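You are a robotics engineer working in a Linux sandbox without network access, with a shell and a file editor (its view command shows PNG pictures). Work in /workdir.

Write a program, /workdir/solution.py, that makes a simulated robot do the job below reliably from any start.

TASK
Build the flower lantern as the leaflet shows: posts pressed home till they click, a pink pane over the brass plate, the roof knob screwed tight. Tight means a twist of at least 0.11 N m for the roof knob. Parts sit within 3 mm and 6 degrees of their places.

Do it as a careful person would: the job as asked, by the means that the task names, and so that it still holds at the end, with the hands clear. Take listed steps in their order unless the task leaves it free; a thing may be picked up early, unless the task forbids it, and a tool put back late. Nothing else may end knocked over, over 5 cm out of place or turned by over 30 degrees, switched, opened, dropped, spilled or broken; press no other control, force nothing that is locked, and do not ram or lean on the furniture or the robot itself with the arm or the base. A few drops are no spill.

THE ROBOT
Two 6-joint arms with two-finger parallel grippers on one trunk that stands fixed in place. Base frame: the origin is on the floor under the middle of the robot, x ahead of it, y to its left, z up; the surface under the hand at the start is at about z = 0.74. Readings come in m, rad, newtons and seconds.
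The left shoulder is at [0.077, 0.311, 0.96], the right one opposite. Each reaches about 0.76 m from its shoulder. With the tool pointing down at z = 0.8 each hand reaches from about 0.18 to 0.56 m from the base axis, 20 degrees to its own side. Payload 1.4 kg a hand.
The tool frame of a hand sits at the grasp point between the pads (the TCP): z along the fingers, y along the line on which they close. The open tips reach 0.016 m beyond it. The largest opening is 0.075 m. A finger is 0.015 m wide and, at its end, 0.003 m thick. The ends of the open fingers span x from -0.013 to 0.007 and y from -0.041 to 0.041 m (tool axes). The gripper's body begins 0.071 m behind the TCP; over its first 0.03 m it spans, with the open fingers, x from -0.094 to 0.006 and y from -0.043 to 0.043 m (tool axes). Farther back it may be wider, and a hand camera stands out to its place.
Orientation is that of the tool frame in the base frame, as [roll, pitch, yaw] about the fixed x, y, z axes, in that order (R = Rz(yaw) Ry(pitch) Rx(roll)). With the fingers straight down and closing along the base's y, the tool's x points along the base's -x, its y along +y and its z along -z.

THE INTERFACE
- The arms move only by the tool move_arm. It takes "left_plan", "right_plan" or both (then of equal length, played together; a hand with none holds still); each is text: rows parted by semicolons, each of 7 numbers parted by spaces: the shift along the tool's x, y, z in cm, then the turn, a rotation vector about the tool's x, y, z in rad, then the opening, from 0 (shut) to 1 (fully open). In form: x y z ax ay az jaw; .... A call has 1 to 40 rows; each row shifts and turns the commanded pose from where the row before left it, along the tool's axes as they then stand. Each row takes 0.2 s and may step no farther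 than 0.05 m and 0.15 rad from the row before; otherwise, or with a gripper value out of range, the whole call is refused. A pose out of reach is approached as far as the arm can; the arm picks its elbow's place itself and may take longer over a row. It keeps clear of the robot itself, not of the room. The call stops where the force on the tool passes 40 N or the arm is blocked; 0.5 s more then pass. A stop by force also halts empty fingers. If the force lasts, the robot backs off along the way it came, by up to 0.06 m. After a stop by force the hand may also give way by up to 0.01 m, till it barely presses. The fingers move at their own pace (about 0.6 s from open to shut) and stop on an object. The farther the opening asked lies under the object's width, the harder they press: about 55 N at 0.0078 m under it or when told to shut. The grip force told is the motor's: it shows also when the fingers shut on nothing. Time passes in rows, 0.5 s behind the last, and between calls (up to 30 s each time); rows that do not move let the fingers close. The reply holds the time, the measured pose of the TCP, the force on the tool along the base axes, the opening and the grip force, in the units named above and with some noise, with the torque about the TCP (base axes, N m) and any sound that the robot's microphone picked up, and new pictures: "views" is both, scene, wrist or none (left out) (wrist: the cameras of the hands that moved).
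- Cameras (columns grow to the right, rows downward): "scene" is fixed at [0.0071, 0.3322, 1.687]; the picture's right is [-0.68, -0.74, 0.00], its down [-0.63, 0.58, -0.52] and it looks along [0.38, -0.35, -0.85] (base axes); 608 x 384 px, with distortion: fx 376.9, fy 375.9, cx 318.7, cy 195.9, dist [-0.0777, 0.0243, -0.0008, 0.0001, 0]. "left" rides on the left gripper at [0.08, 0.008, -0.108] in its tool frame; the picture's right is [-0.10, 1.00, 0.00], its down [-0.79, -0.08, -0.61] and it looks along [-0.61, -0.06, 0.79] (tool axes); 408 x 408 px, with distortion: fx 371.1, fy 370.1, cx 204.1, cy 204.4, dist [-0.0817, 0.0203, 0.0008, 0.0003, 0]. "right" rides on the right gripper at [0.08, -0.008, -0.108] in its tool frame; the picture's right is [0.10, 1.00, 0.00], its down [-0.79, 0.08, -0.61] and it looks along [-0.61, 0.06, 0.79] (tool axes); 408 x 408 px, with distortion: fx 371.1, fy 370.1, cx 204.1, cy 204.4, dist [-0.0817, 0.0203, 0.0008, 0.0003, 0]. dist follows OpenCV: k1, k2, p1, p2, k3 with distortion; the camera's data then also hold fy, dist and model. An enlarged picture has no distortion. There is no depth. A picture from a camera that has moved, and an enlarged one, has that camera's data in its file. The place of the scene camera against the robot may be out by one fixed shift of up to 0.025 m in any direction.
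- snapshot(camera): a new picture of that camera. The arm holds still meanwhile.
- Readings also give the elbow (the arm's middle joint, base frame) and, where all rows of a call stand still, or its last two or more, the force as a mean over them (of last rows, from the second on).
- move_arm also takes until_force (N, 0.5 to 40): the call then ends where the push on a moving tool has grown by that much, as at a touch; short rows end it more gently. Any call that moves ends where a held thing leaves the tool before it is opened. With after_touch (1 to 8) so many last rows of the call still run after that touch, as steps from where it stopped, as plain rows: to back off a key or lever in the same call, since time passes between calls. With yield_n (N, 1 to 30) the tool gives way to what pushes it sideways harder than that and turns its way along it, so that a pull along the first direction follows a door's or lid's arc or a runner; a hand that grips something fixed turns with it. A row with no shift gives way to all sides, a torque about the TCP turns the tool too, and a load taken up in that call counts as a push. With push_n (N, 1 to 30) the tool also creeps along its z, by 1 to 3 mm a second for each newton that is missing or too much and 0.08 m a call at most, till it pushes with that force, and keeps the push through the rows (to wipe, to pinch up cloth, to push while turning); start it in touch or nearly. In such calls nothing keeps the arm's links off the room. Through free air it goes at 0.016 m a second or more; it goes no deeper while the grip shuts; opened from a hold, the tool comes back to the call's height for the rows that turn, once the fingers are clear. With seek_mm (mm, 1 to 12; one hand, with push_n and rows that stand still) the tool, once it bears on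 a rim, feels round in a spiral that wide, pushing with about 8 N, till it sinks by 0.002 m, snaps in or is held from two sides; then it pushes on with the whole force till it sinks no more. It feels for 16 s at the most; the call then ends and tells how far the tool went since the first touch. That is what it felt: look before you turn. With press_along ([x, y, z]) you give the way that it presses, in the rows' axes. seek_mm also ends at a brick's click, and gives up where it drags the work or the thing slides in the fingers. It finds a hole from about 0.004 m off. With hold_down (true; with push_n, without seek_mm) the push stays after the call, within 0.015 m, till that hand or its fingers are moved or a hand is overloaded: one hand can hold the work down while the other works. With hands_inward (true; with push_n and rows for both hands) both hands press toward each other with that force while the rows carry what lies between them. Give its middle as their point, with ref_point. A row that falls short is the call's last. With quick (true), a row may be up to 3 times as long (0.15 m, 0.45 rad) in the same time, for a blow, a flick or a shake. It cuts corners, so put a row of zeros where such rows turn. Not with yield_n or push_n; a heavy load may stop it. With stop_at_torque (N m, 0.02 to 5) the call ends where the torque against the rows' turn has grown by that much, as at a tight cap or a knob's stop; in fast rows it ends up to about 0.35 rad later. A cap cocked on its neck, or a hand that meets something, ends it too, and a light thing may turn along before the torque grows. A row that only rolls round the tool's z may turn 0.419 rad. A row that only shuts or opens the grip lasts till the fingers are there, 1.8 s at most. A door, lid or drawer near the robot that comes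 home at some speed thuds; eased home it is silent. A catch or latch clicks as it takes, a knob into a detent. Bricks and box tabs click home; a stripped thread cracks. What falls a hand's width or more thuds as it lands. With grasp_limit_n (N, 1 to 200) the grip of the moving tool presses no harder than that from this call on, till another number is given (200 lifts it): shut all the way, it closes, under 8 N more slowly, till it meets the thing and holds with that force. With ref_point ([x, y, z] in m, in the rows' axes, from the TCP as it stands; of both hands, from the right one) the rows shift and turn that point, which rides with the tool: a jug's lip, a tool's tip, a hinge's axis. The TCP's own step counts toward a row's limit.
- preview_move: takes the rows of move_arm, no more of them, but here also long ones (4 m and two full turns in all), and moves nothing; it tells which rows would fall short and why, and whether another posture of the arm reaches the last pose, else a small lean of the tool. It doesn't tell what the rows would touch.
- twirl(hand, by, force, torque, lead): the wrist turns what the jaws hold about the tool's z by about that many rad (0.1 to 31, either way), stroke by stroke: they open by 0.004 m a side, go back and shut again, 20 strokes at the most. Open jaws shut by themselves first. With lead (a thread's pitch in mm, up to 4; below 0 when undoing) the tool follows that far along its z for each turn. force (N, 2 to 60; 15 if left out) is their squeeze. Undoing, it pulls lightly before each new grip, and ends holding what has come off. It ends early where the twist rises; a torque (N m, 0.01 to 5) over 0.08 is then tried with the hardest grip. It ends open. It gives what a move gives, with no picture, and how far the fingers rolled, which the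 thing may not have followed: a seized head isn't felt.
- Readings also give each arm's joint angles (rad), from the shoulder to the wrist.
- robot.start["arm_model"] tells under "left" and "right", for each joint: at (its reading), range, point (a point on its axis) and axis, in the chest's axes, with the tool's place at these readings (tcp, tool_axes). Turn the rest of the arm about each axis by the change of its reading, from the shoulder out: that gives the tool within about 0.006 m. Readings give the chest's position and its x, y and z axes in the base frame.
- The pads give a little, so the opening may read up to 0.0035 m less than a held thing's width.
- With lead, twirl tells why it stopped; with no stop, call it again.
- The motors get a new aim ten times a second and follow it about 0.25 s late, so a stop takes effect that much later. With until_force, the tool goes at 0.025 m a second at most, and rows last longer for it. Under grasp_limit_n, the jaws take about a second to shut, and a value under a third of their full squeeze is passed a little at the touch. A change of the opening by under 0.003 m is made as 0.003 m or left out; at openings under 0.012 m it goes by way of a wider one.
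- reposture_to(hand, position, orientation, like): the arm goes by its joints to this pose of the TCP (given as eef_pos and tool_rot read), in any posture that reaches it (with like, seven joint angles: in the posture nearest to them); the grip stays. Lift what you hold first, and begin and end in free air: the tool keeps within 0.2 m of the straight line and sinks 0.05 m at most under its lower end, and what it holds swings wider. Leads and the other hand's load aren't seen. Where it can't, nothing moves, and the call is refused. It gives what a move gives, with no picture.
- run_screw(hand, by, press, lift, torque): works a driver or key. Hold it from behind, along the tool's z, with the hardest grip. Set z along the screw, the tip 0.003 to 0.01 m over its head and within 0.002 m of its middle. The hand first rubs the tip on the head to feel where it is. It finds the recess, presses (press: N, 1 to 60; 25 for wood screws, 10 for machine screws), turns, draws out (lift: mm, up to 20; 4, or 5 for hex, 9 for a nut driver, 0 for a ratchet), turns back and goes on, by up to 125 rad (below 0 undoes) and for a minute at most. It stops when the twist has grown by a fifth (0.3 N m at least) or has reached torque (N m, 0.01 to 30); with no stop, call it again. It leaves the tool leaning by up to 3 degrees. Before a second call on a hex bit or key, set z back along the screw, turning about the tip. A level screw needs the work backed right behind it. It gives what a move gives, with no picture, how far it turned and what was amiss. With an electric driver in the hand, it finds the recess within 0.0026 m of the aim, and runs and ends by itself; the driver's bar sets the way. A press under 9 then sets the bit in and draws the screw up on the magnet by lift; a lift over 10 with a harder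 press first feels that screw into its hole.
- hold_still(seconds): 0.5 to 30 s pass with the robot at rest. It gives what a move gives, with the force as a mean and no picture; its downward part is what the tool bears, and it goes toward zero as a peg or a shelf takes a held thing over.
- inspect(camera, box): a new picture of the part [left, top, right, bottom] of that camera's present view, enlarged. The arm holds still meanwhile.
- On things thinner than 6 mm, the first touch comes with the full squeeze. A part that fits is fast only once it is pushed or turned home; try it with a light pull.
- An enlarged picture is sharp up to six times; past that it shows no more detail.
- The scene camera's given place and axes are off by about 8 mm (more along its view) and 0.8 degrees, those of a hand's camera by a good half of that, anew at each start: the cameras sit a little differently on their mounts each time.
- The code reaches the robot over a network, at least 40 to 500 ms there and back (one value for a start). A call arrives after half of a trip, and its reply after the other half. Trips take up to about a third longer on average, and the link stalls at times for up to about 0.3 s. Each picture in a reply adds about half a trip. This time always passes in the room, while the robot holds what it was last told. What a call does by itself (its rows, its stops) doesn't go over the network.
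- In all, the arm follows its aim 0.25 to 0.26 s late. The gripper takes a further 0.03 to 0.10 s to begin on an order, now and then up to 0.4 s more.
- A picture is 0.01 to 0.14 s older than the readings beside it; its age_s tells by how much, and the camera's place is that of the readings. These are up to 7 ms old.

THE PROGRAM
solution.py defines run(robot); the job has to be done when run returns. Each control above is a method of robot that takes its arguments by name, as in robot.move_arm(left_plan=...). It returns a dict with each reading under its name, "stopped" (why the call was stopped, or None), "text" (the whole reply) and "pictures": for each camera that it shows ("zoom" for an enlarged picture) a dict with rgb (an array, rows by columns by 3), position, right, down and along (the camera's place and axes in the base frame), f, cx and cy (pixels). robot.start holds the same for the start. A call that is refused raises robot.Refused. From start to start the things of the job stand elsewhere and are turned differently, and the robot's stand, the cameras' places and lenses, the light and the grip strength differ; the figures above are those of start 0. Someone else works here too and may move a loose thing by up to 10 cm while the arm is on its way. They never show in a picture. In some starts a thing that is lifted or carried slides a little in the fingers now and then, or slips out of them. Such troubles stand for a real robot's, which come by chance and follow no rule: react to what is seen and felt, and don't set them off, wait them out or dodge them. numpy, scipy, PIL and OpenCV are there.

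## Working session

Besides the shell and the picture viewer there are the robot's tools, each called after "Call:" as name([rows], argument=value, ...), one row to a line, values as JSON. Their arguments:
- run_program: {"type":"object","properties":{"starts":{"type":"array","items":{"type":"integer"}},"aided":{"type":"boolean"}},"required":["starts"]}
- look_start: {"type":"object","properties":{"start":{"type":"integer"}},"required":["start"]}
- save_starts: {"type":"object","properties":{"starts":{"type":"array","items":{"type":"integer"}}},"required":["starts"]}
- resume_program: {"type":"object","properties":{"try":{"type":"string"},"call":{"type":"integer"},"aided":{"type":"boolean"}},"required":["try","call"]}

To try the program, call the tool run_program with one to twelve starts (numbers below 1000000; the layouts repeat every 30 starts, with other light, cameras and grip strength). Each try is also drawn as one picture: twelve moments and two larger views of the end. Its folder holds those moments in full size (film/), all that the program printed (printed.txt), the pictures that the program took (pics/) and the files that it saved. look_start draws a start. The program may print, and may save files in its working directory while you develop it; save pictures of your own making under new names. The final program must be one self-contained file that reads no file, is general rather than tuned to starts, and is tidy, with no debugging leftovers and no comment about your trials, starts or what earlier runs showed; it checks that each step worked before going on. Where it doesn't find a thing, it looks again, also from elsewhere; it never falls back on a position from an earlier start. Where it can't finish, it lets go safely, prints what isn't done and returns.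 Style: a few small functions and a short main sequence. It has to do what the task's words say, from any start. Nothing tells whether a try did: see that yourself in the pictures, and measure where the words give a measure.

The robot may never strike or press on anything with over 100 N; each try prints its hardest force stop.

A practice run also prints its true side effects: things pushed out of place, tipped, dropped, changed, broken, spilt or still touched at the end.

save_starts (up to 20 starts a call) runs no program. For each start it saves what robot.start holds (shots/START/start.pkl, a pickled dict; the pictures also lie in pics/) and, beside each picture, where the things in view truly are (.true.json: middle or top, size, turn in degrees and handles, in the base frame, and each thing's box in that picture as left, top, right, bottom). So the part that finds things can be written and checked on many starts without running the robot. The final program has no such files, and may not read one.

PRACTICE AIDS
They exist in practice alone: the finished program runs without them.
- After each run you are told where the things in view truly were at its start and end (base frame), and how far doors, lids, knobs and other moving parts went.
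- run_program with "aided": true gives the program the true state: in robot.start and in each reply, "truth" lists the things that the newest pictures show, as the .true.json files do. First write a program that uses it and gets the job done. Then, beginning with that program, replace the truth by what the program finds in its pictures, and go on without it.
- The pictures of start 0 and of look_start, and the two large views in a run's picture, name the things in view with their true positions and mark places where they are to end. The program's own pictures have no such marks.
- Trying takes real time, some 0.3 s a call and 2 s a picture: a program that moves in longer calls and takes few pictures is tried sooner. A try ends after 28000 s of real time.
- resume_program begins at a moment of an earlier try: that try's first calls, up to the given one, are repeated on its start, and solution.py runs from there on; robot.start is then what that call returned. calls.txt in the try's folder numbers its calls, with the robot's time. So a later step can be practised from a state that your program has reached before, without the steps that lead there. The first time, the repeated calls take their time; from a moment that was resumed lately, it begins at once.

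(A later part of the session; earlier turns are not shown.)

```bash
cd /workdir && cat src/k_plan.py src/g_arm.py src/i_world.py
```

```text
# ---------------------------------------------------------------- planning

GAP = 16 * MM


def between(a, b, share):
    return pose(a[:3, 3] + share * (b[:3, 3] - a[:3, 3]), a[:3, :3] @ turn(share * turn_vector(inv(a) @ b)))


def span(a, b):
    """How far the hand's parts move, roughly, between two poses."""
    return math.dist(a[:3, 3], b[:3, 3]) + 0.12 * math.acos(max(-1, min(1, (np.vdot(a[:3, :3], b[:3, :3]) - 1) / 2)))


def heading(T):
    return np.arctan2(-T[0, 1], T[1, 1])


def bearing(arm, T):
    toward = T[:2, 3] - arm.shoulder[:2]
    return np.arctan2(toward[1], toward[0])


def swing_of(arm, T):
    """How far the hand is turned from the way that its arm points."""
    return wrap(heading(T) - bearing(arm, T), 2 * np.pi)


def room(world, T, opening, but=(), load=None):
    """The room round the hand at pose T, and round the points of its load (given in the hand's frame)."""
    points, radii = HAND_BALLS[:, :3] + np.outer(HAND_BALLS[:, 4], EY * opening / 2), HAND_BALLS[:, 3]
    if load is not None:
        points, radii = np.r_[points, load], np.r_[radii, np.zeros(len(load))]
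    return clearance(apply(T, points), radii, [world.room, *world.things(*but)])


def within_reach(world, arm, T, slack=0.3 * MM):
    """Whether the arm gets its hand to that pose with its forearm clear of things."""
    if np.linalg.norm(T[:3, 3] - arm.shoulder) > 0.8 or any(span(T, bar) < 0.03 - 6 * slack for bar in arm.barred):
        return False
    angles, short = arm.posture(T)
    reading, joints, _ = arm.joints.forward(angles)
    forearm = apply(arm.calibration.robot_on_board, np.linspace(joints[2], joints[3], 8))
    return (short < slack and reading[0, 3] > 0.205
            and clearance(apply(reading, HAND_BALLS[:, :3]), HAND_BALLS[:, 3], [world.stand]) > -slack
            and clearance(forearm, np.full(8, 0.05), world.things(arm.held)) > 0)


def approach(world, arm, T, opening, part, part_pose):
    """The pose from which the hand goes in to T, or to which it draws back, with nothing between its fingers; or None."""
    taken = world.with_load(part)
    ghosts = [Thing(thing.shape, part_pose @ inv(part.T) @ thing.T) for thing in taken]
    points = HAND_BALLS[:, :3] + np.outer(HAND_BALLS[:, 4], EY * part.width / 4)
    for way in (-T[:3, 2], unit(EZ - T[:3, 2]), EZ):
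        for length in np.arange(0, 0.111, 0.01):
            back = moved(T, length * way)
            if room(world, back, opening, taken) < min(1.2 * MM + 0.08 * length, 5 * MM):
                break
            if (length >= 0.03 and clearance(apply(back, points), HAND_BALLS[:, 3], ghosts) > 9 * MM
                    and room(world, back, 0, taken) > 3 * MM):
                if within_reach(world, arm, back):
                    return back
                break
    return None


def stance(world, arm, part, seat, grasp):
    """Of the part's turns on the seat, the handiest in which the arm can hold it there and lift it out; or None."""
    options = [T for T in part.turned(seat.T) if (T @ grasp)[2, 2] < -0.3 and abs((T @ grasp)[2, 1]) < 0.35]
    shifts = [(seat.depth + 8 * MM) * EZ, 0 * EZ, *(seat.play * way for way in (EX, -EX, EY, -EY) if seat.play)]
    for T in sorted(options, key=lambda T: abs(swing_of(arm, T @ grasp) - seat.swing)):
        hand = T @ grasp
        if (abs(swing_of(arm, hand)) < 2.5
                and all(room(world, hand, part.width + gap, world.with_load(part)) > 1.2 * MM for gap in (GAP, 0))
                and all(within_reach(world, arm, moved(hand, shift)) for shift in shifts)
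                and approach(world, arm, hand, part.width + GAP, part, T) is not None):
            return T
    return None


def vacant(world, place, half, but=()):
    """Whether a square of the mat is free of things."""
    ticks = np.linspace(-half, half, 2 + int(half / 0.005))
    points = np.array([[place[0] + x, place[1] + y, z * MM] for x in ticks for y in ticks for z in (2, 9)])
    return clearance(points, np.zeros(len(points)), world.things(*but)) > 0


def free_places(world, part, near, apart):
    """Places on the mat with room for a hand round the part, the nearest to a point first."""
    half, found = np.abs(part.shape.middle[:, :2]).max(), []
    grid = [np.array([x, y]) for x in np.arange(-0.165, 0.07, 0.02) for y in np.arange(-0.34, 0.35, 0.01)]
    for place in sorted(grid, key=lambda place: np.linalg.norm(place - near[:2])):
        if (on_mat(place + half * SQUARE).all() and all(math.dist(place, other) > apart for other in found)
                and vacant(world, place, max(half + 0.01, 0.047), [part])):
            found.append(place)
    return found


def rests(world, part):
    """Seats on which the part can be put down between the arms, to be taken anew or to be righted step by step."""
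    places = free_places(world, part, apply(world.arms[0].calibration.robot_on_board, [0.34, 0, 0]), 0.05)
    places = sorted(places, key=lambda place: math.dist(place, world.base.T[:2, 3]) < 0.18)[:16]
    poses = [upright(*place) for place in places if part not in world.panes]
    if part.tipping and lean_of(part.T) > 45 * DEG:
        poses += [upright(*place, 0, yaw * np.pi / 4) @ part.tipped(90) for place in places[:12] for yaw in range(8)]
    if part.tipping and lean_of(part.T) > 135 * DEG:
        poses += [upright(*place) @ part.tipped(180) for place in places]
    return [Seat(T, play=8) for T in poses]


def free_arms(world, y):
    return sorted((arm for arm in world.arms if not arm.held), key=lambda arm: abs(arm.shoulder[1] - y))


def next_move(world, part, seat, rise, last_holds):
    """The arm, its hold, the seat and the part's pose there for the first of the fewest moves to the seat."""
    start, stops = Seat(part.T, depth=rise / MM), rests(world, part)
    middle = (part.T[1, 3] + seat.T[1, 3]) / 2
    arms = [part.holder] if part.holder in world.arms else free_arms(world, middle)
    grasps = last_holds + [grasp for grasp in part.holds + part.tipping if not any(grasp is g for g in last_holds)]

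    @cache
    def held_at(place, arm, index):
        return stance(world, arm, part, place, grasps[index])

    @cache
    def move(source, target):
        for index in range(len(last_holds if target is seat else grasps)):
            for arm in arms:
                known, other = (target, source) if target is seat else (source, target)
                if held_at(known, arm, index) is not None and held_at(other, arm, index) is not None:
                    shift = inv(start.T) @ held_at(source, arm, index)
                    return arm, shift @ grasps[index], target, held_at(target, arm, index) @ inv(shift)
        return None

    if part.holder in arms:
        for target in [seat, *stops]:
            goal = stance(world, part.holder, part, target, inv(part.local))
            if goal is not None:
                return part.holder, inv(part.local), target, goal
    elif move(start, seat):
        return move(start, seat)
    first_moves, queue = {}, [] if part.holder in arms else [start]
    for source in queue:
        for stop in stops:
            if stop not in first_moves and move(source, stop):
                first_moves[stop] = first_moves.get(source) or move(source, stop)
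                queue.append(stop)
                if move(stop, seat):
                    return first_moves[stop]
    raise NoWay(f"no arm can bring the {part.name} to its place", part)


def choose_site(world):
    """A place for the base that both arms reach, and at which the right hand can turn the knob from straight above."""
    x, shoulder = MAT_MIDDLE[0] - MAT_HALF[0] + 0.07, world.arms[1].shoulder
    first = shoulder[1] + np.sqrt(max(0.35 ** 2 - (x - shoulder[0]) ** 2, 0.1 ** 2))
    places = [(x, y) for y in np.arange(first, min(first - MM, shoulder[1] + 0.14), -0.01)]
    movable = [world.base, world.cup, world.candle, world.knob]
    free = [place for half in (0.11, 0.095, 0.08) for place in places if vacant(world, place, half, movable)]
    return Seat(upright(*(free + places)[0]))


def route(world, arm, goal):
    """Poses that take the hand and its load to the goal, round everything known."""
    start, opening = arm.T, max(arm.jaw, arm.opening)
    but = world.with_load(arm)
    load = np.concatenate([apply(inv(start) @ thing.T, thing.shape.middle) for thing in but]) if but else None
    ends = [(end, room(world, end, opening, but, load)) for end in (start, goal)]

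    def exits(end):
        inward = unit((arm.shoulder - end[:3, 3]) * [1, 1, 0])
        sideways = [0 * EX, 0.05 * inward, 0.11 * inward, -0.08 * EX, -0.16 * EX, 0.07 * EY, -0.07 * EY]
        return [moved(end, up * EZ + shift) for up in (0, 0.03, 0.06, 0.1, 0.14, 0.18, 0.22) for shift in sideways]

    leaving, arriving, middle = exits(start), exits(goal), (start[1, 3] + goal[1, 3]) / 2
    hubs = [hand_pose([arm.shoulder[0] + ahead, middle, z], np.arctan2(middle - arm.shoulder[1], ahead), 0.2)
            for ahead, z in ((0.28, 0.2), (0.28, 0.26))]
    paths = sorted(([start, a, *hub, b, goal] for a in leaving for b in arriving for hub in ([], hubs[:1], hubs[1:])),
                   key=lambda path: sum(map(span, path, path[1:])))

    def free(a, b, margin):
        poses = [between(a, b, share) for share in np.linspace(0, 1, int(span(a, b) / 0.015) + 2)[:0:-1]]
        needed = (min(margin, *(least - MM + 14 * margin * span(T, end) for end, least in ends)) for T in poses)
        return (all(room(world, T, opening, but, load) > need for T, need in zip(poses, needed))
                and all(span(T, start) < 0.03 or within_reach(world, arm, T, 5 * MM) for T in poses[::2]))

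    for margin in (14 * MM, 8 * MM, 4 * MM):
        tested = {}
        for path in paths:
            legs = list(zip(path, path[1:]))
            for a, b in [legs[0], legs[-1], *legs[1:-1]]:
                if (id(a), id(b)) not in tested:
                    tested[id(a), id(b)] = free(a, b, margin)
                if not tested[id(a), id(b)]:
                    break
            else:
                return [b for a, b in legs if span(a, b) > 0.1 * MM]
    raise NoWay(f"the {arm.side} arm found no free way")


def camera_pose(picture):
    axes = np.c_[picture["right"], picture["down"], picture["along"]]
    return pose(picture["position"], Rotation.from_matrix(axes).as_matrix())


class Arm(Thing):
    """One arm. As a thing it is the hand, at its best known pose on the board."""

    def __init__(self, robot, side):
        super().__init__(None, np.eye(4), name=side)
        self.robot, self.side, self.sign = robot, side, 1 if side == "left" else -1
        self.joints = Chain(robot.start, side)
        self.calibration = Calibration(self.joints, upright(-0.47, 0, -0.748))
        self.angles, self.jaw, self.held = np.array(robot.start[side + "_joint angles"])[JOINTS], OPEN, None
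        self.home, self.located, self.barred = hand_pose([0.25, self.sign * 0.42, 0.99], 0, 0), False, []
        self.read(robot.start)
        self.mount = inv(self.reading) @ camera_pose(robot.start["pictures"][side])

    def read(self, reply):
        side, angles = self.side, np.array(reply[self.side + "_joint angles"])[JOINTS]
        self.calibration.travelled(angles - self.angles)
        self.reply, self.angles = reply, angles
        self.reading = pose(reply[side + "_eef_pos"], Rotation.from_euler("xyz", reply[side + "_tool_rot"]).as_matrix())
        self.force, self.opening = np.array(reply[side + "_wrist_force"]), reply[side + "_opening"]
        self.shape = hand_shape(self.opening)
        self.local = self.calibration.predict(self.angles, self.reading)
        self.errors = self.calibration.errors(self.angles, self.calibration.state)

    def posture(self, T):
        """The joints' readings for a pose of the hand on the board, and how far the arm falls short of it."""
        return self.joints.solve(inv(self.calibration.robot_on_board) @ T, self.errors)

    @property
    def shoulder(self):
        return apply(self.calibration.robot_on_board, self.joints.points[0])

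    def reading_for(self, T):
        """What the motors have to read for the hand to be truly at that pose."""
        reading = self.reading @ inv(self.local) @ T
        return reading @ inv(self.calibration.predict(self.posture(T)[0], reading)) @ T

    def rows(self, start, end, stride=0.03, swing=0.11):
        shift, rotation = end[:3, 3] - start[:3, 3], turn_vector(inv(start) @ end)
        n = int(np.ceil(max(np.linalg.norm(shift) / stride, np.linalg.norm(rotation) / swing, 1e-3)))
        return [np.r_[100 * shift / n @ start[:3, :3] @ turn(rotation * i / n), rotation / n, self.jaw / OPEN]
                for i in range(n)]

    def still(self, count=1):
        return [np.r_[np.zeros(6), self.jaw / OPEN]] * count

    def send(self, rows, **options):
        """Plays the rows; returns why they were stopped, if they were."""
        for first in range(0, len(rows), 40):
            plan = "; ".join(" ".join(f"{value:.5f}" for value in row) for row in rows[first:first + 40])
            self.read(self.robot.move_arm(**{self.side + "_plan": plan}, **options))
            if self.held and any(sound in str(self.reply.get("heard")) for sound in ("snap", "click")):
                self.held.clicked = True
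            if self.held and self.jaw == 0 and self.dropped():
                raise Trouble(f"the {self.held.name} slipped out of the fingers", self.forget())
            if self.reply["stopped"]:
                break
        return self.reply["stopped"]

    def dropped(self):
        return "left the tool" in (self.reply["stopped"] or "") or self.opening < 0.6 * self.held.width

    def forget(self):
        """Leaves the held part where it is, and returns it."""
        part, self.held = self.held, None
        part.hand_to(None)
        return part

    def go_by_readings(self, *readings, stride=0.03, **options):
        legs = zip((self.reading, *readings), readings)
        return self.send([row for leg in legs for row in self.rows(*leg, stride)] + self.still(), **options)

    def go(self, *goals, **options):
        stopped = self.go_by_readings(*map(self.reading_for, goals), **options)
        if "out of reach" in self.reply["text"] and math.dist(self.T[:3, 3], goals[-1][:3, 3]) > 15 * MM:
            self.barred.append(goals[-1])
            raise Trouble(f"the {self.side} arm fell short")
        return stopped

    def steer(self, goal, points=np.zeros((1, 3)), within=0.4 * MM):
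        """Small corrections till the hand is at the goal, as judged at points that ride with it, or meets something."""
        for slack in np.linspace(1, 2, 9):
            off = apply(self.T, points) - apply(goal, points)
            miss = step_of(inv(self.T) @ goal)
            there = (np.abs(off) < slack * within * np.array([1, 1, 2.5])).all() and np.linalg.norm(miss[3:]) < slack * DEG
            bearing_down = self.force[2] > 12 and off[:, 2].mean() > 0
            if there or bearing_down or self.go_by_readings(self.reading @ nudge(0.7 * miss)):
                return

    def grip(self, opening, **options):
        self.jaw = min(opening, OPEN)
        return self.send(self.still(), **options)

    def picture(self):
        return self.robot.snapshot(camera=self.side)["pictures"][self.side]

    def view(self):
        return View(self.picture(), self.mount, self)

    def close_views(self, view, points, half=68):
        """Enlarged pictures round those of the points that the view shows."""
        pixels = view.project(points)
        middles = np.clip(pixels[view.inside(pixels, 0)], half, view.size - half).astype(int)
        boxes = [[int(edge) for edge in (*(middle - half), *(middle + half))] for middle in middles]
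        return [View(self.robot.inspect(camera=self.side, box=box)["pictures"]["zoom"], self.mount, self) for box in boxes]

    def doubt(self):
        return self.calibration.covariance(self.angles, self.reading)

    def learn(self, fit):
        self.calibration.learn(self.angles, self.reading, self.local, fit.doubt(self))

    def fit_mount(self, picture):
        """Finds how the camera sits on the hand from the outline of the open fingers; tells whether it did."""
        dimmed, fingers, tried = {**picture, "rgb": np.clip(picture["rgb"], 25, 80)}, Thing(finger_outline(), np.eye(4)), []
        for ahead in (0, -8, 8, -16, 16, -24, 24):
            view = View(dimmed, self.mount @ pose(ahead * MM * EZ))
            fit = Fit({view: spread(4, 0.4)}).refine([view], [fingers], (32, 12, 4, 2))
            tried.append((fit.share(fingers), view.local))
        share, mount = max(tried, key=lambda entry: entry[0])
        self.mount = mount if share > 0.7 else self.mount
        return share > 0.7


# ---------------------------------------------------------------- knowing where things are

class World:
    """What is known of the board, the parts and the arms."""

    def __init__(self, robot):
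        self.board, self.room = Thing(board_shape(), np.eye(4), name="board"), Thing(room_shape(), np.eye(4))
        self.stand = Thing(stand_shape(), np.eye(4))
        self.arms = [Arm(robot, "left"), Arm(robot, "right")]
        self.posts, self.panes, self.loose = kit()
        self.base, self.cup, self.candle, self.frame, self.roof, self.knob = self.loose

    def things(self, *but):
        parts = [part for part in self.loose + self.posts + self.panes if all(node.local is not None for node in part.chain())]
        return [thing for thing in [self.board, *parts] if thing not in but]

    def with_load(self, *holders):
        """The parts among the holders, and those that ride on them."""
        return [thing for thing in self.things() if any(node in holders for node in thing.chain())]

    def place_over_grid(self, arm, view, doubt):
        """Places the hand by the mat's lines; of the whole squares that may be, it takes those that suit the picture."""
        expected, over_grid = arm.local, pose_over_grid(view)
        if over_grid is None:
            return False
        first = over_grid @ inv(arm.mount)
        shifts = np.array([[i, j, 0] for i in range(-7, 8) for j in range(-18, 19)]) * GRID
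        astray = step_of(inv(expected) @ first) + np.c_[shifts @ expected[:3, :3], np.zeros_like(shifts)]
        strain = (astray @ np.linalg.inv(doubt + np.diag(spread(2, 0.5) ** 2)) * astray).sum(1)
        shifts, arm.local = shifts[strain < min(strain.min() + 16, 50)], first
        lead, marks = 50 if len(shifts) > 30 else 25, self.things()
        if len(shifts) > 5:
            field, slides = edge_field(view), np.array([pose(-shift) for shift in shifts])
            agreeing, counted = sum(edge_scores(view, field, mark.shape, slides @ mark.T, 1500) for mark in marks)
            shifts = shifts[np.argsort(0.3 * counted - agreeing)[:5]]
        tried = []
        for shift in shifts:
            arm.local = moved(first, shift)
            hits, sought = Fit({arm: spread(8, 2)}, self.things()).refine([view], marks, (4, 2.5)).support(*marks)
            tried.append((hits - 0.4 * sought, arm.local))
        tried.sort(key=lambda entry: -entry[0])
        rivals = [score + lead for score, T in tried if np.linalg.norm(T[:3, 3] - tried[0][1][:3, 3]) > 0.01]
        found = bool(tried) and tried[0][0] > max([20] + rivals)
        arm.local = tried[0][1] if found else expected
        return found

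    def look(self, arm, parts=None, close=None, radius=12, view=None):
        """Takes a picture, and enlarged ones of the foot of `close`, and fits the hand and the given parts to them.

        `parts` maps each to how far it may be off. The fit's `anchored` tells whether the board was seen.
        """
        view, parts, doubt = view or arm.view(), parts or {}, arm.doubt()
        sought, fit = self.with_load(*parts), Fit({arm: doubt} | parts, self.things())
        fit.anchored = (np.diag(doubt) < spread(3, 0.9) ** 2).all() or self.place_over_grid(arm, view, doubt)
        if fit.anchored:
            fit.refine([view], [self.board], (8, 4, 2))
            fit.anchored = fit.support(self.board)[0] >= 12 and fit.share(self.board) > 0.4
        if not fit.anchored:
            fit.undo()
        anchors = [self.board] * int(fit.anchored)
        if parts:
            fit.refine([view], sought, np.geomspace(radius, 2.5, 3), anchors)
        closer = arm.close_views(view, apply(close.T, close.foot)) if close else []
        if closer:
            fit.refine([view, *closer], [*sought, *anchors], (5, 3))
        if fit.anchored or self.base in parts and fit.share(self.base) > 0.4:
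            arm.learn(fit)
        fit.views = [view, *closer]
        return fit

    def stands_out(self, tints, part):
        """A bonus, from -0.15 to 0.15, for as much of the part as shows its tint in the views."""
        middle, disc = apply(part.T, part.centre), part.width / 2 * np.r_[0.45 * ROUND, 0.8 * ROUND]
        values = [view.at(tint, middle + disc @ view.T[:3, :2].T, self.things(part)) for view, tint in tints.items()]
        return 0.3 * (np.concatenate([[0.5], *values]).mean() - 0.5)

    def settle(self, views, part, guesses):
        """Fits the part from each guess (pose, doubt, search radius, handicap); keeps the best and returns its score."""
        tried, tints = [], {view: view.tinted(part.tint) for view in views if part.tint is not None}
        for part.local, doubt, radius, handicap in guesses:
            fit = Fit({part: doubt}, self.things()).refine(views, self.with_load(part), np.geomspace(radius, 2.5, 3))
            tried.append((fit.share(*self.with_load(part)) + self.stands_out(tints, part) - handicap, part.local))
        score, part.local = max(tried, key=lambda entry: entry[0])
        return score

    def lacks(self, view, part):
        """Whether the view should show the part well, and does not."""
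        fit = Fit({part: part.doubt(0.5, 0.5, 0.5)}, self.things()).refine([view], [part], (4, 2.5))
        fit.undo()
        return fit.support(part)[1] >= 40 and fit.share(part) < 0.4

    def find_board(self):
        """Each hand looks over the middle of the table till it knows where it is on the board."""
        knowing = None
        for arm in self.arms:
            arm.go_by_readings(arm.home)
        for across, yaw in ((0.1, 0), (0.04, -12), (0.2, 0), (0.06, 15)):
            for arm in self.arms:
                if arm.located:
                    continue
                arm.go_by_readings(hand_pose([0.28, arm.sign * across, 0.96], arm.sign * yaw * DEG, -5 * DEG))
                picture = arm.picture()
                if knowing:
                    arm.calibration.adopt_board(knowing.calibration)
                    arm.read(arm.reply)
                arm.located = arm.fit_mount(picture) and self.look(arm, view=View(picture, arm.mount, arm)).anchored
                knowing = arm if arm.located else knowing
                arm.go_by_readings(arm.home)
        if not all(arm.located for arm in self.arms):
            raise Trouble("the work board was not found")
```

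```bash
cd /workdir && cat src/l_find.py src/c_kit.py
```

```text
# ---------------------------------------------------------------- finding the parts

# Places from which to look: the hand's x, y and z on the board, and its heading.
LOOKOUTS = [(-0.06, 0.1, 0.21, 0), (-0.06, 0.3, 0.21, 0), (-0.14, 0.38, 0.22, 0), (-0.21, 0.3, 0.23, 0),
            (-0.14, 0.2, 0.22, 0), (-0.21, 0.1, 0.23, 0), (-0.14, 0.01, 0.22, 0)]
MORE_LOOKOUTS = [(-0.02, 0.02, 0.17, 0), (-0.02, 0.2, 0.17, 0), (-0.1, 0.42, 0.2, -25), (-0.18, 0.3, 0.18, -30),
                 (-0.18, 0.1, 0.18, 30)]
ROUNDS = [([], 0.35), (LOOKOUTS, 0.2), (MORE_LOOKOUTS, 0.1)]
AREA = np.array([[-0.236, -0.48], [0.19, 0.48]])
LEANS = np.array([pose()] + [pose(R=turn(angle * DEG * np.r_[way, 0])) for angle in (5, 10, 17, 26, 38, 50)
                            for way in ROUND[::2]])


def travel(world, arm, goal):
    """Takes the hand to the goal, with the other arm out of the way."""
    for other in world.arms:
        home = other.calibration.robot_on_board @ other.home
        if other is not arm and span(other.T, home) > 0.05:
            other.go(*route(world, other, home))
    if arm.go(*route(world, arm, goal)):
        near = [part for part in world.loose if part in world.things() and math.dist(part.T[:3, 3], arm.T[:3, 3]) < 0.25]
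        raise Trouble(f"the {arm.side} arm was stopped on its way", *(part for part in near if not part.holder))


def look_from(world, arm, poses):
    """A list with the picture from the first of the poses that the hand can get to, or an empty one."""
    goal = next((T for T in poses if within_reach(world, arm, T) and room(world, T, OPEN) > 0.02), None)
    with suppress(NoWay):
        if goal is not None:
            arm.jaw = OPEN
            travel(world, arm, goal)
            view, = world.look(arm).views
            view.local, view.holder = view.T, None
            return [view]
    return []


def look_round(world, lookouts):
    """Pictures from those lookouts, on either side of the board, that a hand can get to."""
    views = []
    for side in (1, -1):
        for x, y, z, yaw in lookouts:
            poses = (hand_pose([x, side * y, z + up], side * yaw * DEG, tilt * DEG) for up in (0, 0.04) for tilt in range(0, 30, 5))
            for arm in free_arms(world, side * (y + 0.1))[:1]:
                views += look_from(world, arm, poses)
    return views


def in_sight(world, arm, T, part):
    """Whether other things leave most of the part open to the camera of a hand at pose T."""
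    others = world.things(*world.with_load(part))
    return hidden((T @ arm.mount)[:3, 3], apply(part.T, part.shape.middle), others).mean() < 0.5


def look_closely(world, part, count):
    """Up to so many pictures of the part, from different sides."""
    views, middle = [], apply(part.T, part.centre)
    middle[2] = max(apply(thing.T, thing.centre)[2] for thing in world.with_load(part))
    for arm in free_arms(world, middle[1]):
        for swing in np.array([0, 65, -65, 115, -115, 30, -30]) * DEG:
            poses = (hand_pose(middle, bearing(arm, part.T) + swing, tilt * DEG) @ pose(-far * EZ)
                     for far in (0.1, 0.12, 0.15, 0.19) for tilt in (20, 5, 35, -10))
            if len(views) < count:
                views += look_from(world, arm, (T for T in poses if T[2, 3] > 0.105 and in_sight(world, arm, T, part)))
    return views


def resting(part, posture, xs, ys, things):
    """The poses in which the part, put down in that posture at each x and y, comes to rest on the things.

    It stays level where its middle is borne, and elsewhere leans so that its middle comes lowest.
    """
    points, step = apply(posture, part.shape.middle), xs[1] - xs[0]
    rim = int(np.linalg.norm(points, axis=1).max() / step) + 1
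    wider = [axis[0] + step * np.arange(-rim, len(axis) + rim) for axis in (xs, ys)]
    table = np.stack(np.meshgrid(*wider, [-MAT_THICK], indexing="ij"), -1)
    ground = relief(1000 * EZ, table.reshape(-1, 3), things).reshape(table.shape[:2]).astype(np.float32)
    lifts = np.full((len(LEANS), len(xs), len(ys)), -1, np.float32)
    for lift, lean in zip(lifts, LEANS):
        leaning = apply(lean, points)
        leaning = leaning[np.argsort(-leaning[:, 2])]
        underside = dict(zip(map(tuple, (leaning[:, :2] / step).round().astype(int) + rim), leaning[:, 2].tolist()))
        for (i, j), z in underside.items():
            np.maximum(lift, ground[i:i + len(xs), j:j + len(ys)] - z, out=lift)
    middles = [apply(lean @ posture, part.centre)[2] + 3 * MM * lean_of(lean) for lean in LEANS]
    lowest = (lifts.T + middles).T.argmin(0) * (ground[rim:-rim, rim:-rim] < lifts[0] - MM)
    poses = (LEANS @ posture)[lowest]
    poses[..., :3, 3] += np.dstack([*np.meshgrid(xs, ys, indexing="ij"), np.take_along_axis(lifts, lowest[None], 0)[0]])
    return poses.reshape(-1, 4, 4)


def likely_poses(world, views, part, tip, area, count):
    """The places in an area at which the part, tipped over by about that much, best explains the pictures' edges.

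    Each is a score with the poses there and round about.
    """
    posture, known = part.tipped(tip), world.things(part)
    turns, size = 1 if tip == 90 else max(part.turns, 4), np.abs(apply(posture, part.shape.middle)[:, :2]).max()
    step, found = 0.007 if size > 0.04 else 0.004, []
    xs, ys = (np.arange(*ends, step) for ends in area.T)
    about = round(0.007 / step) * np.array([0, 1, -1, len(ys), -len(ys), len(ys) + 1, len(ys) - 1, 1 - len(ys), -1 - len(ys)])
    fields, tints = [edge_field(view, step / 0.0027, known) for view in views], []
    for view in views if part.tint is not None else []:
        bare = (view.heights([world.room, *known]) < 0).astype(np.float32)
        tints.append(cv2.GaussianBlur(np.dstack([view.tinted(part.tint) * bare, bare]), (0, 0), 8))
    for yaw in [0] if turns > 4 else np.arange(-np.pi / turns, np.pi / turns, 0.007 / size):
        level = upright(0, 0, 0, yaw) @ posture
        poses = resting(part, level, xs, ys, known)
        middles, edges, tinted = poses[:, :3] @ np.r_[part.centre, 1], *np.zeros((2, 2, len(poses)))
        for view, field, tint in zip_longest(views, fields, tints):
            pixels = view.project(middles)
            seen = np.flatnonzero(view.inside(pixels, -20))
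            edges[:, seen] += edge_scores(view, field, part.shape, poses[seen], 150)
            if tint is not None:
                tinted += tint[tuple(np.clip(pixels.astype(int), 0, view.size - 1).T[::-1])].T * view.inside(pixels)
        raised = np.clip((middles[:, 2] - apply(level, part.centre)[2]) / 0.02, 0, 1)
        scores = edges[0] / (edges[1] + 20) + 0.5 * tinted[0] / (tinted[1] + 1) - 0.25 * raised
        scores -= 0.15 * np.arccos(np.minimum(poses[:, 2, :3] @ level[2, :3], 1))
        found += [(scores[i], poses.take(i + about, 0, mode="clip")) for i in np.argsort(-scores)[:200]]
    best = []
    for score, poses in sorted(found, key=lambda entry: -entry[0]):
        if len(best) < count and all(math.dist(poses[0, :3, 3], others[0, :3, 3]) > 0.02 for _, others in best):
            best.append((score, poses))
    return best


def spun(part, place, tip, handicap):
    """Guesses for the part on a level place, tipped over by that much and turned every way."""
    part.local = part.tipped(tip)
    angles = np.arange(0, 360 if tip % 180 else 360 / part.turns, 15) * DEG
    return [(place @ upright(0, 0, 0, angle) @ part.local, part.doubt([3, 3, 1], 3, 8), 7, handicap) for angle in angles]


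def locate(world, views, part, seats):
    """Gives the part the pose that the pictures bear out best, on one of the seats or anywhere else.

    Returns its lead over the best pose elsewhere, and over the best in another posture.
    """
    def apart(T, other):
        return math.dist(apply(T, part.centre), apply(other, part.centre))

    def weigh(rough, guesses, holder=None):
        tried.append((rough, world.settle(views, part, guesses) + 0.03 * bool(holder), part.T, holder))

    tried = [(0.7, 0, pose([1, 1, 1]), None)]
    tips = {0: 0} | {tip: handicap * (0.4 if part.found_again else 1) for tip, handicap in part.tips.items()}
    for seat in seats:
        part.holder, part.local = seat.holder, seat.local
        guesses = [(moved(seat.local, rise * EZ), part.doubt(2, 2, 3), 6, 0) for rise in np.arange(0, seat.depth + MM, 4 * MM)]
        weigh(0.5, guesses + part.nearby(), seat.holder)
    for tip in [tip for tip in tips if tip % 90 == 0]:
        rough, fine, T, _ = max(tried, key=lambda entry: sum(entry[:2]))
        area = apply(T, part.centre)[:2] + [[-0.02], [0.02]] if rough + fine > 1.25 else AREA
        part.holder = part.local = None
        for rough, poses in likely_poses(world, views, part, tip, area, 4 if area is AREA else 1):
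            part.local = poses[0]
            weigh(rough, [(T, part.doubt([4, 4, 1.5], 4, 5), radius, tips[tip] + 0.2 * abs(lean_of(T) - tip * DEG))
                          for T in poses for radius in (4, 9)])
    _, _, T, holder = max(tried[1:], key=lambda entry: sum(entry[:2]))
    ground = upright(*apply(T, part.centre)[:2], apply(T, part.shape.middle)[:, 2].min())
    for tip, rise in [(tip, 0) for tip in tips if tip % 180] + [(0, 0), (0, part.seat.depth)] * bool(holder):
        weigh(0, spun(part, moved(ground, rise * EZ), tip, tips[tip]), holder)
    rated = [(fine + max(rough for rough, _, other, _ in tried if apart(T, other) < 0.015), T, holder)
             for _, fine, T, holder in tried]
    best, part.local, holder = max(rated[1:], key=lambda entry: entry[0])
    elsewhere = [score for score, T, _ in rated if apart(T, part.T) > 0.03]
    otherwise = [score for score, T, _ in rated if lean_of(inv(T) @ part.T) > 45 * DEG]
    part.hand_to(holder)
    return best - max(elsewhere), best - max([0, *otherwise])


def search(world, parts, rounds):
    """Looks for the parts, round by round; each round gives lookouts, and the lead that a find then needs."""
    views, missing = [], list(parts)
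    for lookouts, enough in rounds:
        views += look_round(world, lookouts) if missing else []
        for part in list(missing):
            believed = Seat(part.local, part.holder)
            seats = [seat for seat in (believed, part.origin, part.seat) if seat.local is not None]
            lead, clear = locate(world, views, part, seats) if lookouts else (0, 0)
            for _ in range(1 if lookouts else 2):
                if lead < 0.25 or clear < 0.15:
                    views += look_closely(world, part, 3)
                    lead, clear = locate(world, views, part, seats)
            if lead > enough:
                missing.remove(part)
            else:
                part.local, part.holder = believed.local, believed.holder
    for part in missing:
        if part.local is None:
            raise Trouble(f"the {part.name} was not found")
    return views


def showing(world, views, tint, part, points):
    """How much of the tint the views show at those points of the part (mm)."""
    points = apply(part.T, np.array(points) * MM)
    return np.concatenate([[0], *(view.at(view.tinted(tint), points, world.things()) for view in views)]).mean()


def survey(world):
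    """Finds the parts, and sorts the panes so that the pink ones go over the brass plate and across from it."""
    world.find_board()
    views = search(world, [world.base, world.roof, world.frame, world.candle, world.cup, world.knob], ROUNDS[1:])
    faces = [[x, y, z] for x in (-28, 28) for y in (-2, 2) for z in (40, 60, 80)]
    pink = sorted(world.panes, key=lambda pane: showing(world, views, PINK, pane, faces))[2:]
    plate = np.array([[-66.5, y, z] for y in (-12, 0, 12) for z in (9, 15)])
    brass = [showing(world, views, BRASS, world.base, plate @ turn(k * np.pi / 2 * EZ)) for k in range(4)]
    pairs = [[pane for pane in world.panes if (pane in pink) == wanted] for wanted in (True, False)]
    if max(brass[1::2]) > max(0.3, *brass[::2]):
        pairs.reverse()
    world.panes = [pane for pair in zip(*pairs) for pane in pair]


# The board's frame has its origin on the mat, midway between the two racks, x away from the robot.
GRID, GRID_START = 20 * MM, np.array([-185.15, -360.15]) * MM
MAT_MIDDLE, MAT_HALF, MAT_THICK = np.array([-45, 0]) * MM, np.array([150, 380]) * MM, 8 * MM
DECK, PITCH = 24 * MM, 45 * MM


def board_shape():
    s = Shape()
    for i in range(15):
        for j in range(37):
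            corner = np.r_[GRID_START / MM + [20 * i, 20 * j], 0.1]
            for way in [EX] * (i < 14) + [EY] * (j < 36):
                s.line(corner + 3 * way, corner + 17 * way, kind=RULING, piece=20)
    s.solid(SQUARE * MAT_HALF / MM, [(1, -8), (1, 0)], MAT_MIDDLE / MM, piece=15)
    s.solid(SQUARE * [20, 112], [(1, 0), (1, 14)], (60, 240), piece=9)
    s.solid(SQUARE * [48, 108], [(1, 0), (1, 17.7)], (43.2, -240.2), piece=9)
    return s.done()


def base_shape():
    s = Shape()
    s.solid(SQUARE, [(65.8, 0), (65.8, 24)])
    for corner in SQUARE * PITCH / MM:
        s.hole(SQUARE, 10.75, 24, corner, piece=4)
    s.surface(ROUND, [(40, 24), (28.1, 24), (28.1, 30.2), (22.7, 30.2), (22.7, 24)], piece=9)
    s.block(ROUND, (28.1, 24), (28.1, 30))
    return s.done()


def cup_shape():
    s = Shape()
    s.solid(ROUND, [(20, 0), (22, 2), (22, 20)], piece=9)
    s.hole(ROUND, 20.2, 20)
    return s.done()


def candle_shape():
    s = Shape()
    s.solid(ROUND, [(16.5, 0), (18, 1.5), (18, 44)], piece=9)
    s.solid(ROUND[::3], [(2.2, 45), (3.8, 51), (1.2, 61)], piece=9)
    return s.done()


def post_shape():
    s = Shape()
    for quarter in range(4):
        R = turn(quarter * np.pi / 2 * EZ)
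        top = np.array([[9.9, -9.9, 110], [9.9, -2.5, 110], [6, -2.5, 110], [6, 2.5, 110], [9.9, 2.5, 110],
                        [9.9, 9.9, 110]]) @ R.T
        for a, b in zip(top, top[1:]):
            s.line(a, b, EZ, unit(np.cross(b - a, EZ)), piece=4)
        for corner, face, low in ((top[1], EX, 10), (top[4], EX, 10), (top[5], EY, 2)):
            s.line([*corner[:2], low], corner, R @ EX, R @ face, piece=8)
        s.line(top[0] - 108 * EZ, top[5] - 108 * EZ, R @ EX, -EZ, piece=4)
    s.block(SQUARE, (9.9, 0), (9.9, 110))
    s.solid(ROUND[::2], [(4, 110), (4, 116.2), (2.3, 118)])
    return s.done()


def pane_shape():
    s = Shape()
    s.solid(SQUARE * [38, 1.5], [(1, 0), (1, 98)])
    return s.done()


def frame_shape():
    s = Shape()
    s.surface(SQUARE, [(32, 0), (60.8, 0), (60.8, 11), (32, 11), (32, 0), (60.8, 0)])
    for corner in SQUARE * PITCH / MM:
        s.hole(ROUND[::2], 5.2, 11, corner)
    for half, middle in (([14.4, 60.8], [46.4, 0]), ([60.8, 14.4], [0, 46.4])):
        for side in (-1, 1):
            s.block(SQUARE * half, (1, 0), (1, 11), side * np.array(middle))
    return s.done()


def roof_shape():
    s = Shape()
    s.solid(SQUARE, [(31, 0), (31, 7)], piece=15)
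    s.solid(SQUARE, [(65.8, 7), (65.8, 11), (17, 41.8)])
    s.solid(ROUND, [(13.9, 41.8), (13.9, 61.6)])
    s.solid(ROUND[::2], [(3, 61.6), (3, 68.3), (2, 70)])
    return s.done()


def knob_shape():
    s = Shape()
    s.solid(ROUND, [(9, 0), (9, 10), (14, 12.3), (14, 23.7), (8.5, 28)], piece=4, smooth=True)
    s.hole(ROUND[::2], 3.5, 0, face=-EZ)
    return s.done()


def room_shape():
    """The table, and a leaning wall where the leaflet stands."""
    s = Shape()
    s.block(SQUARE, (2000, -100), (2000, -8))
    s.hull([[x, y, z] for x, z in ((172, -8), (245, 265), (400, -8), (400, 265)) for y in (-450, 450)])
    return s.done()


def stand_shape():
    """The robot's own stand and shoulders, in the robot's frame, with the margin that its arms keep from them."""
    s = Shape()
    s.block(SQUARE * [163, 500], (1, 600), (1, 857))
    s.block(SQUARE * [120, 380], (1, 857), (1, 1000))
    return s.done()


# Along a finger: height in the tool's z, the x of its sloping edge, and its thickness.
FINGER = np.array([(16, -8, 3), (-11, -31, 7.5), (-36, -54, 18), (-60, -94, 30), (-66, -94, 30)])


def finger_outline():
    """The open fingers' outline as their own camera sees it, in the tool's frame."""
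    s, toward = Shape(), unit(EX - EZ)
    for side in (-1, 1):
        corners = np.array([[7, 55.4, -36], [7, 44.9, -10.7], [7, 40.2, 16], [7, 37.5, 16], [-6.8, 37.75, 16],
                            [-43.3, 39.5, -26]]) * [1, side, 1]
        for a, b in zip(corners, corners[1:]):
            s.line(a, b, toward, toward, piece=3.5)
    return s.done()


def hand_shape(opening):
    """The hand as blocks that hide things, a little larger than it is."""
    s = Shape()
    for side in (-1, 1):
        for levels in zip(FINGER, FINGER[1:]):
            s.hull([[x, side * (opening / MM / 2 + y), z + 1.5] for z, back, thick in levels
                    for x in (8.5, back - 2) for y in (-z / 28, thick + 2)])
    s.block(SQUARE * [54, 57], (1, -101), (1, -63.5), (-44, 0))
    s.block(SQUARE, (34, -260), (34, -101), (-44, 0))
    return s.done()


def hand_balls():
    """Balls that cover the shut hand: x, y, z, radius, and the side to which the ball goes as the hand opens."""
    balls = []
    for z in np.r_[16:-12:-4, -12:-61:-8]:
        back, thick = (np.interp(-z, -FINGER[:, 0], FINGER[:, i]) for i in (1, 2))
        balls += [[x, side * y, z, 0, side] for x in np.linspace(7, back, int((7 - back) / 7) + 2)
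                  for y in (0, thick) for side in (-1, 1)]
    balls += [[x, y, z, 17, 0] for x in np.linspace(-84, -4, 6) for y in np.linspace(-42, 42, 6) for z in (-75, -95)]
    balls += [[-44, 0, z, 38, 0] for z in range(-125, -226, -25)]
    balls += [[x, 0, -116, 12, 0] for x in range(0, 71, 14)] + [[87, 0, -117, 26, 0]]
    return np.array(balls) * [MM, MM, MM, MM, 1]


HAND_BALLS = hand_balls()
```

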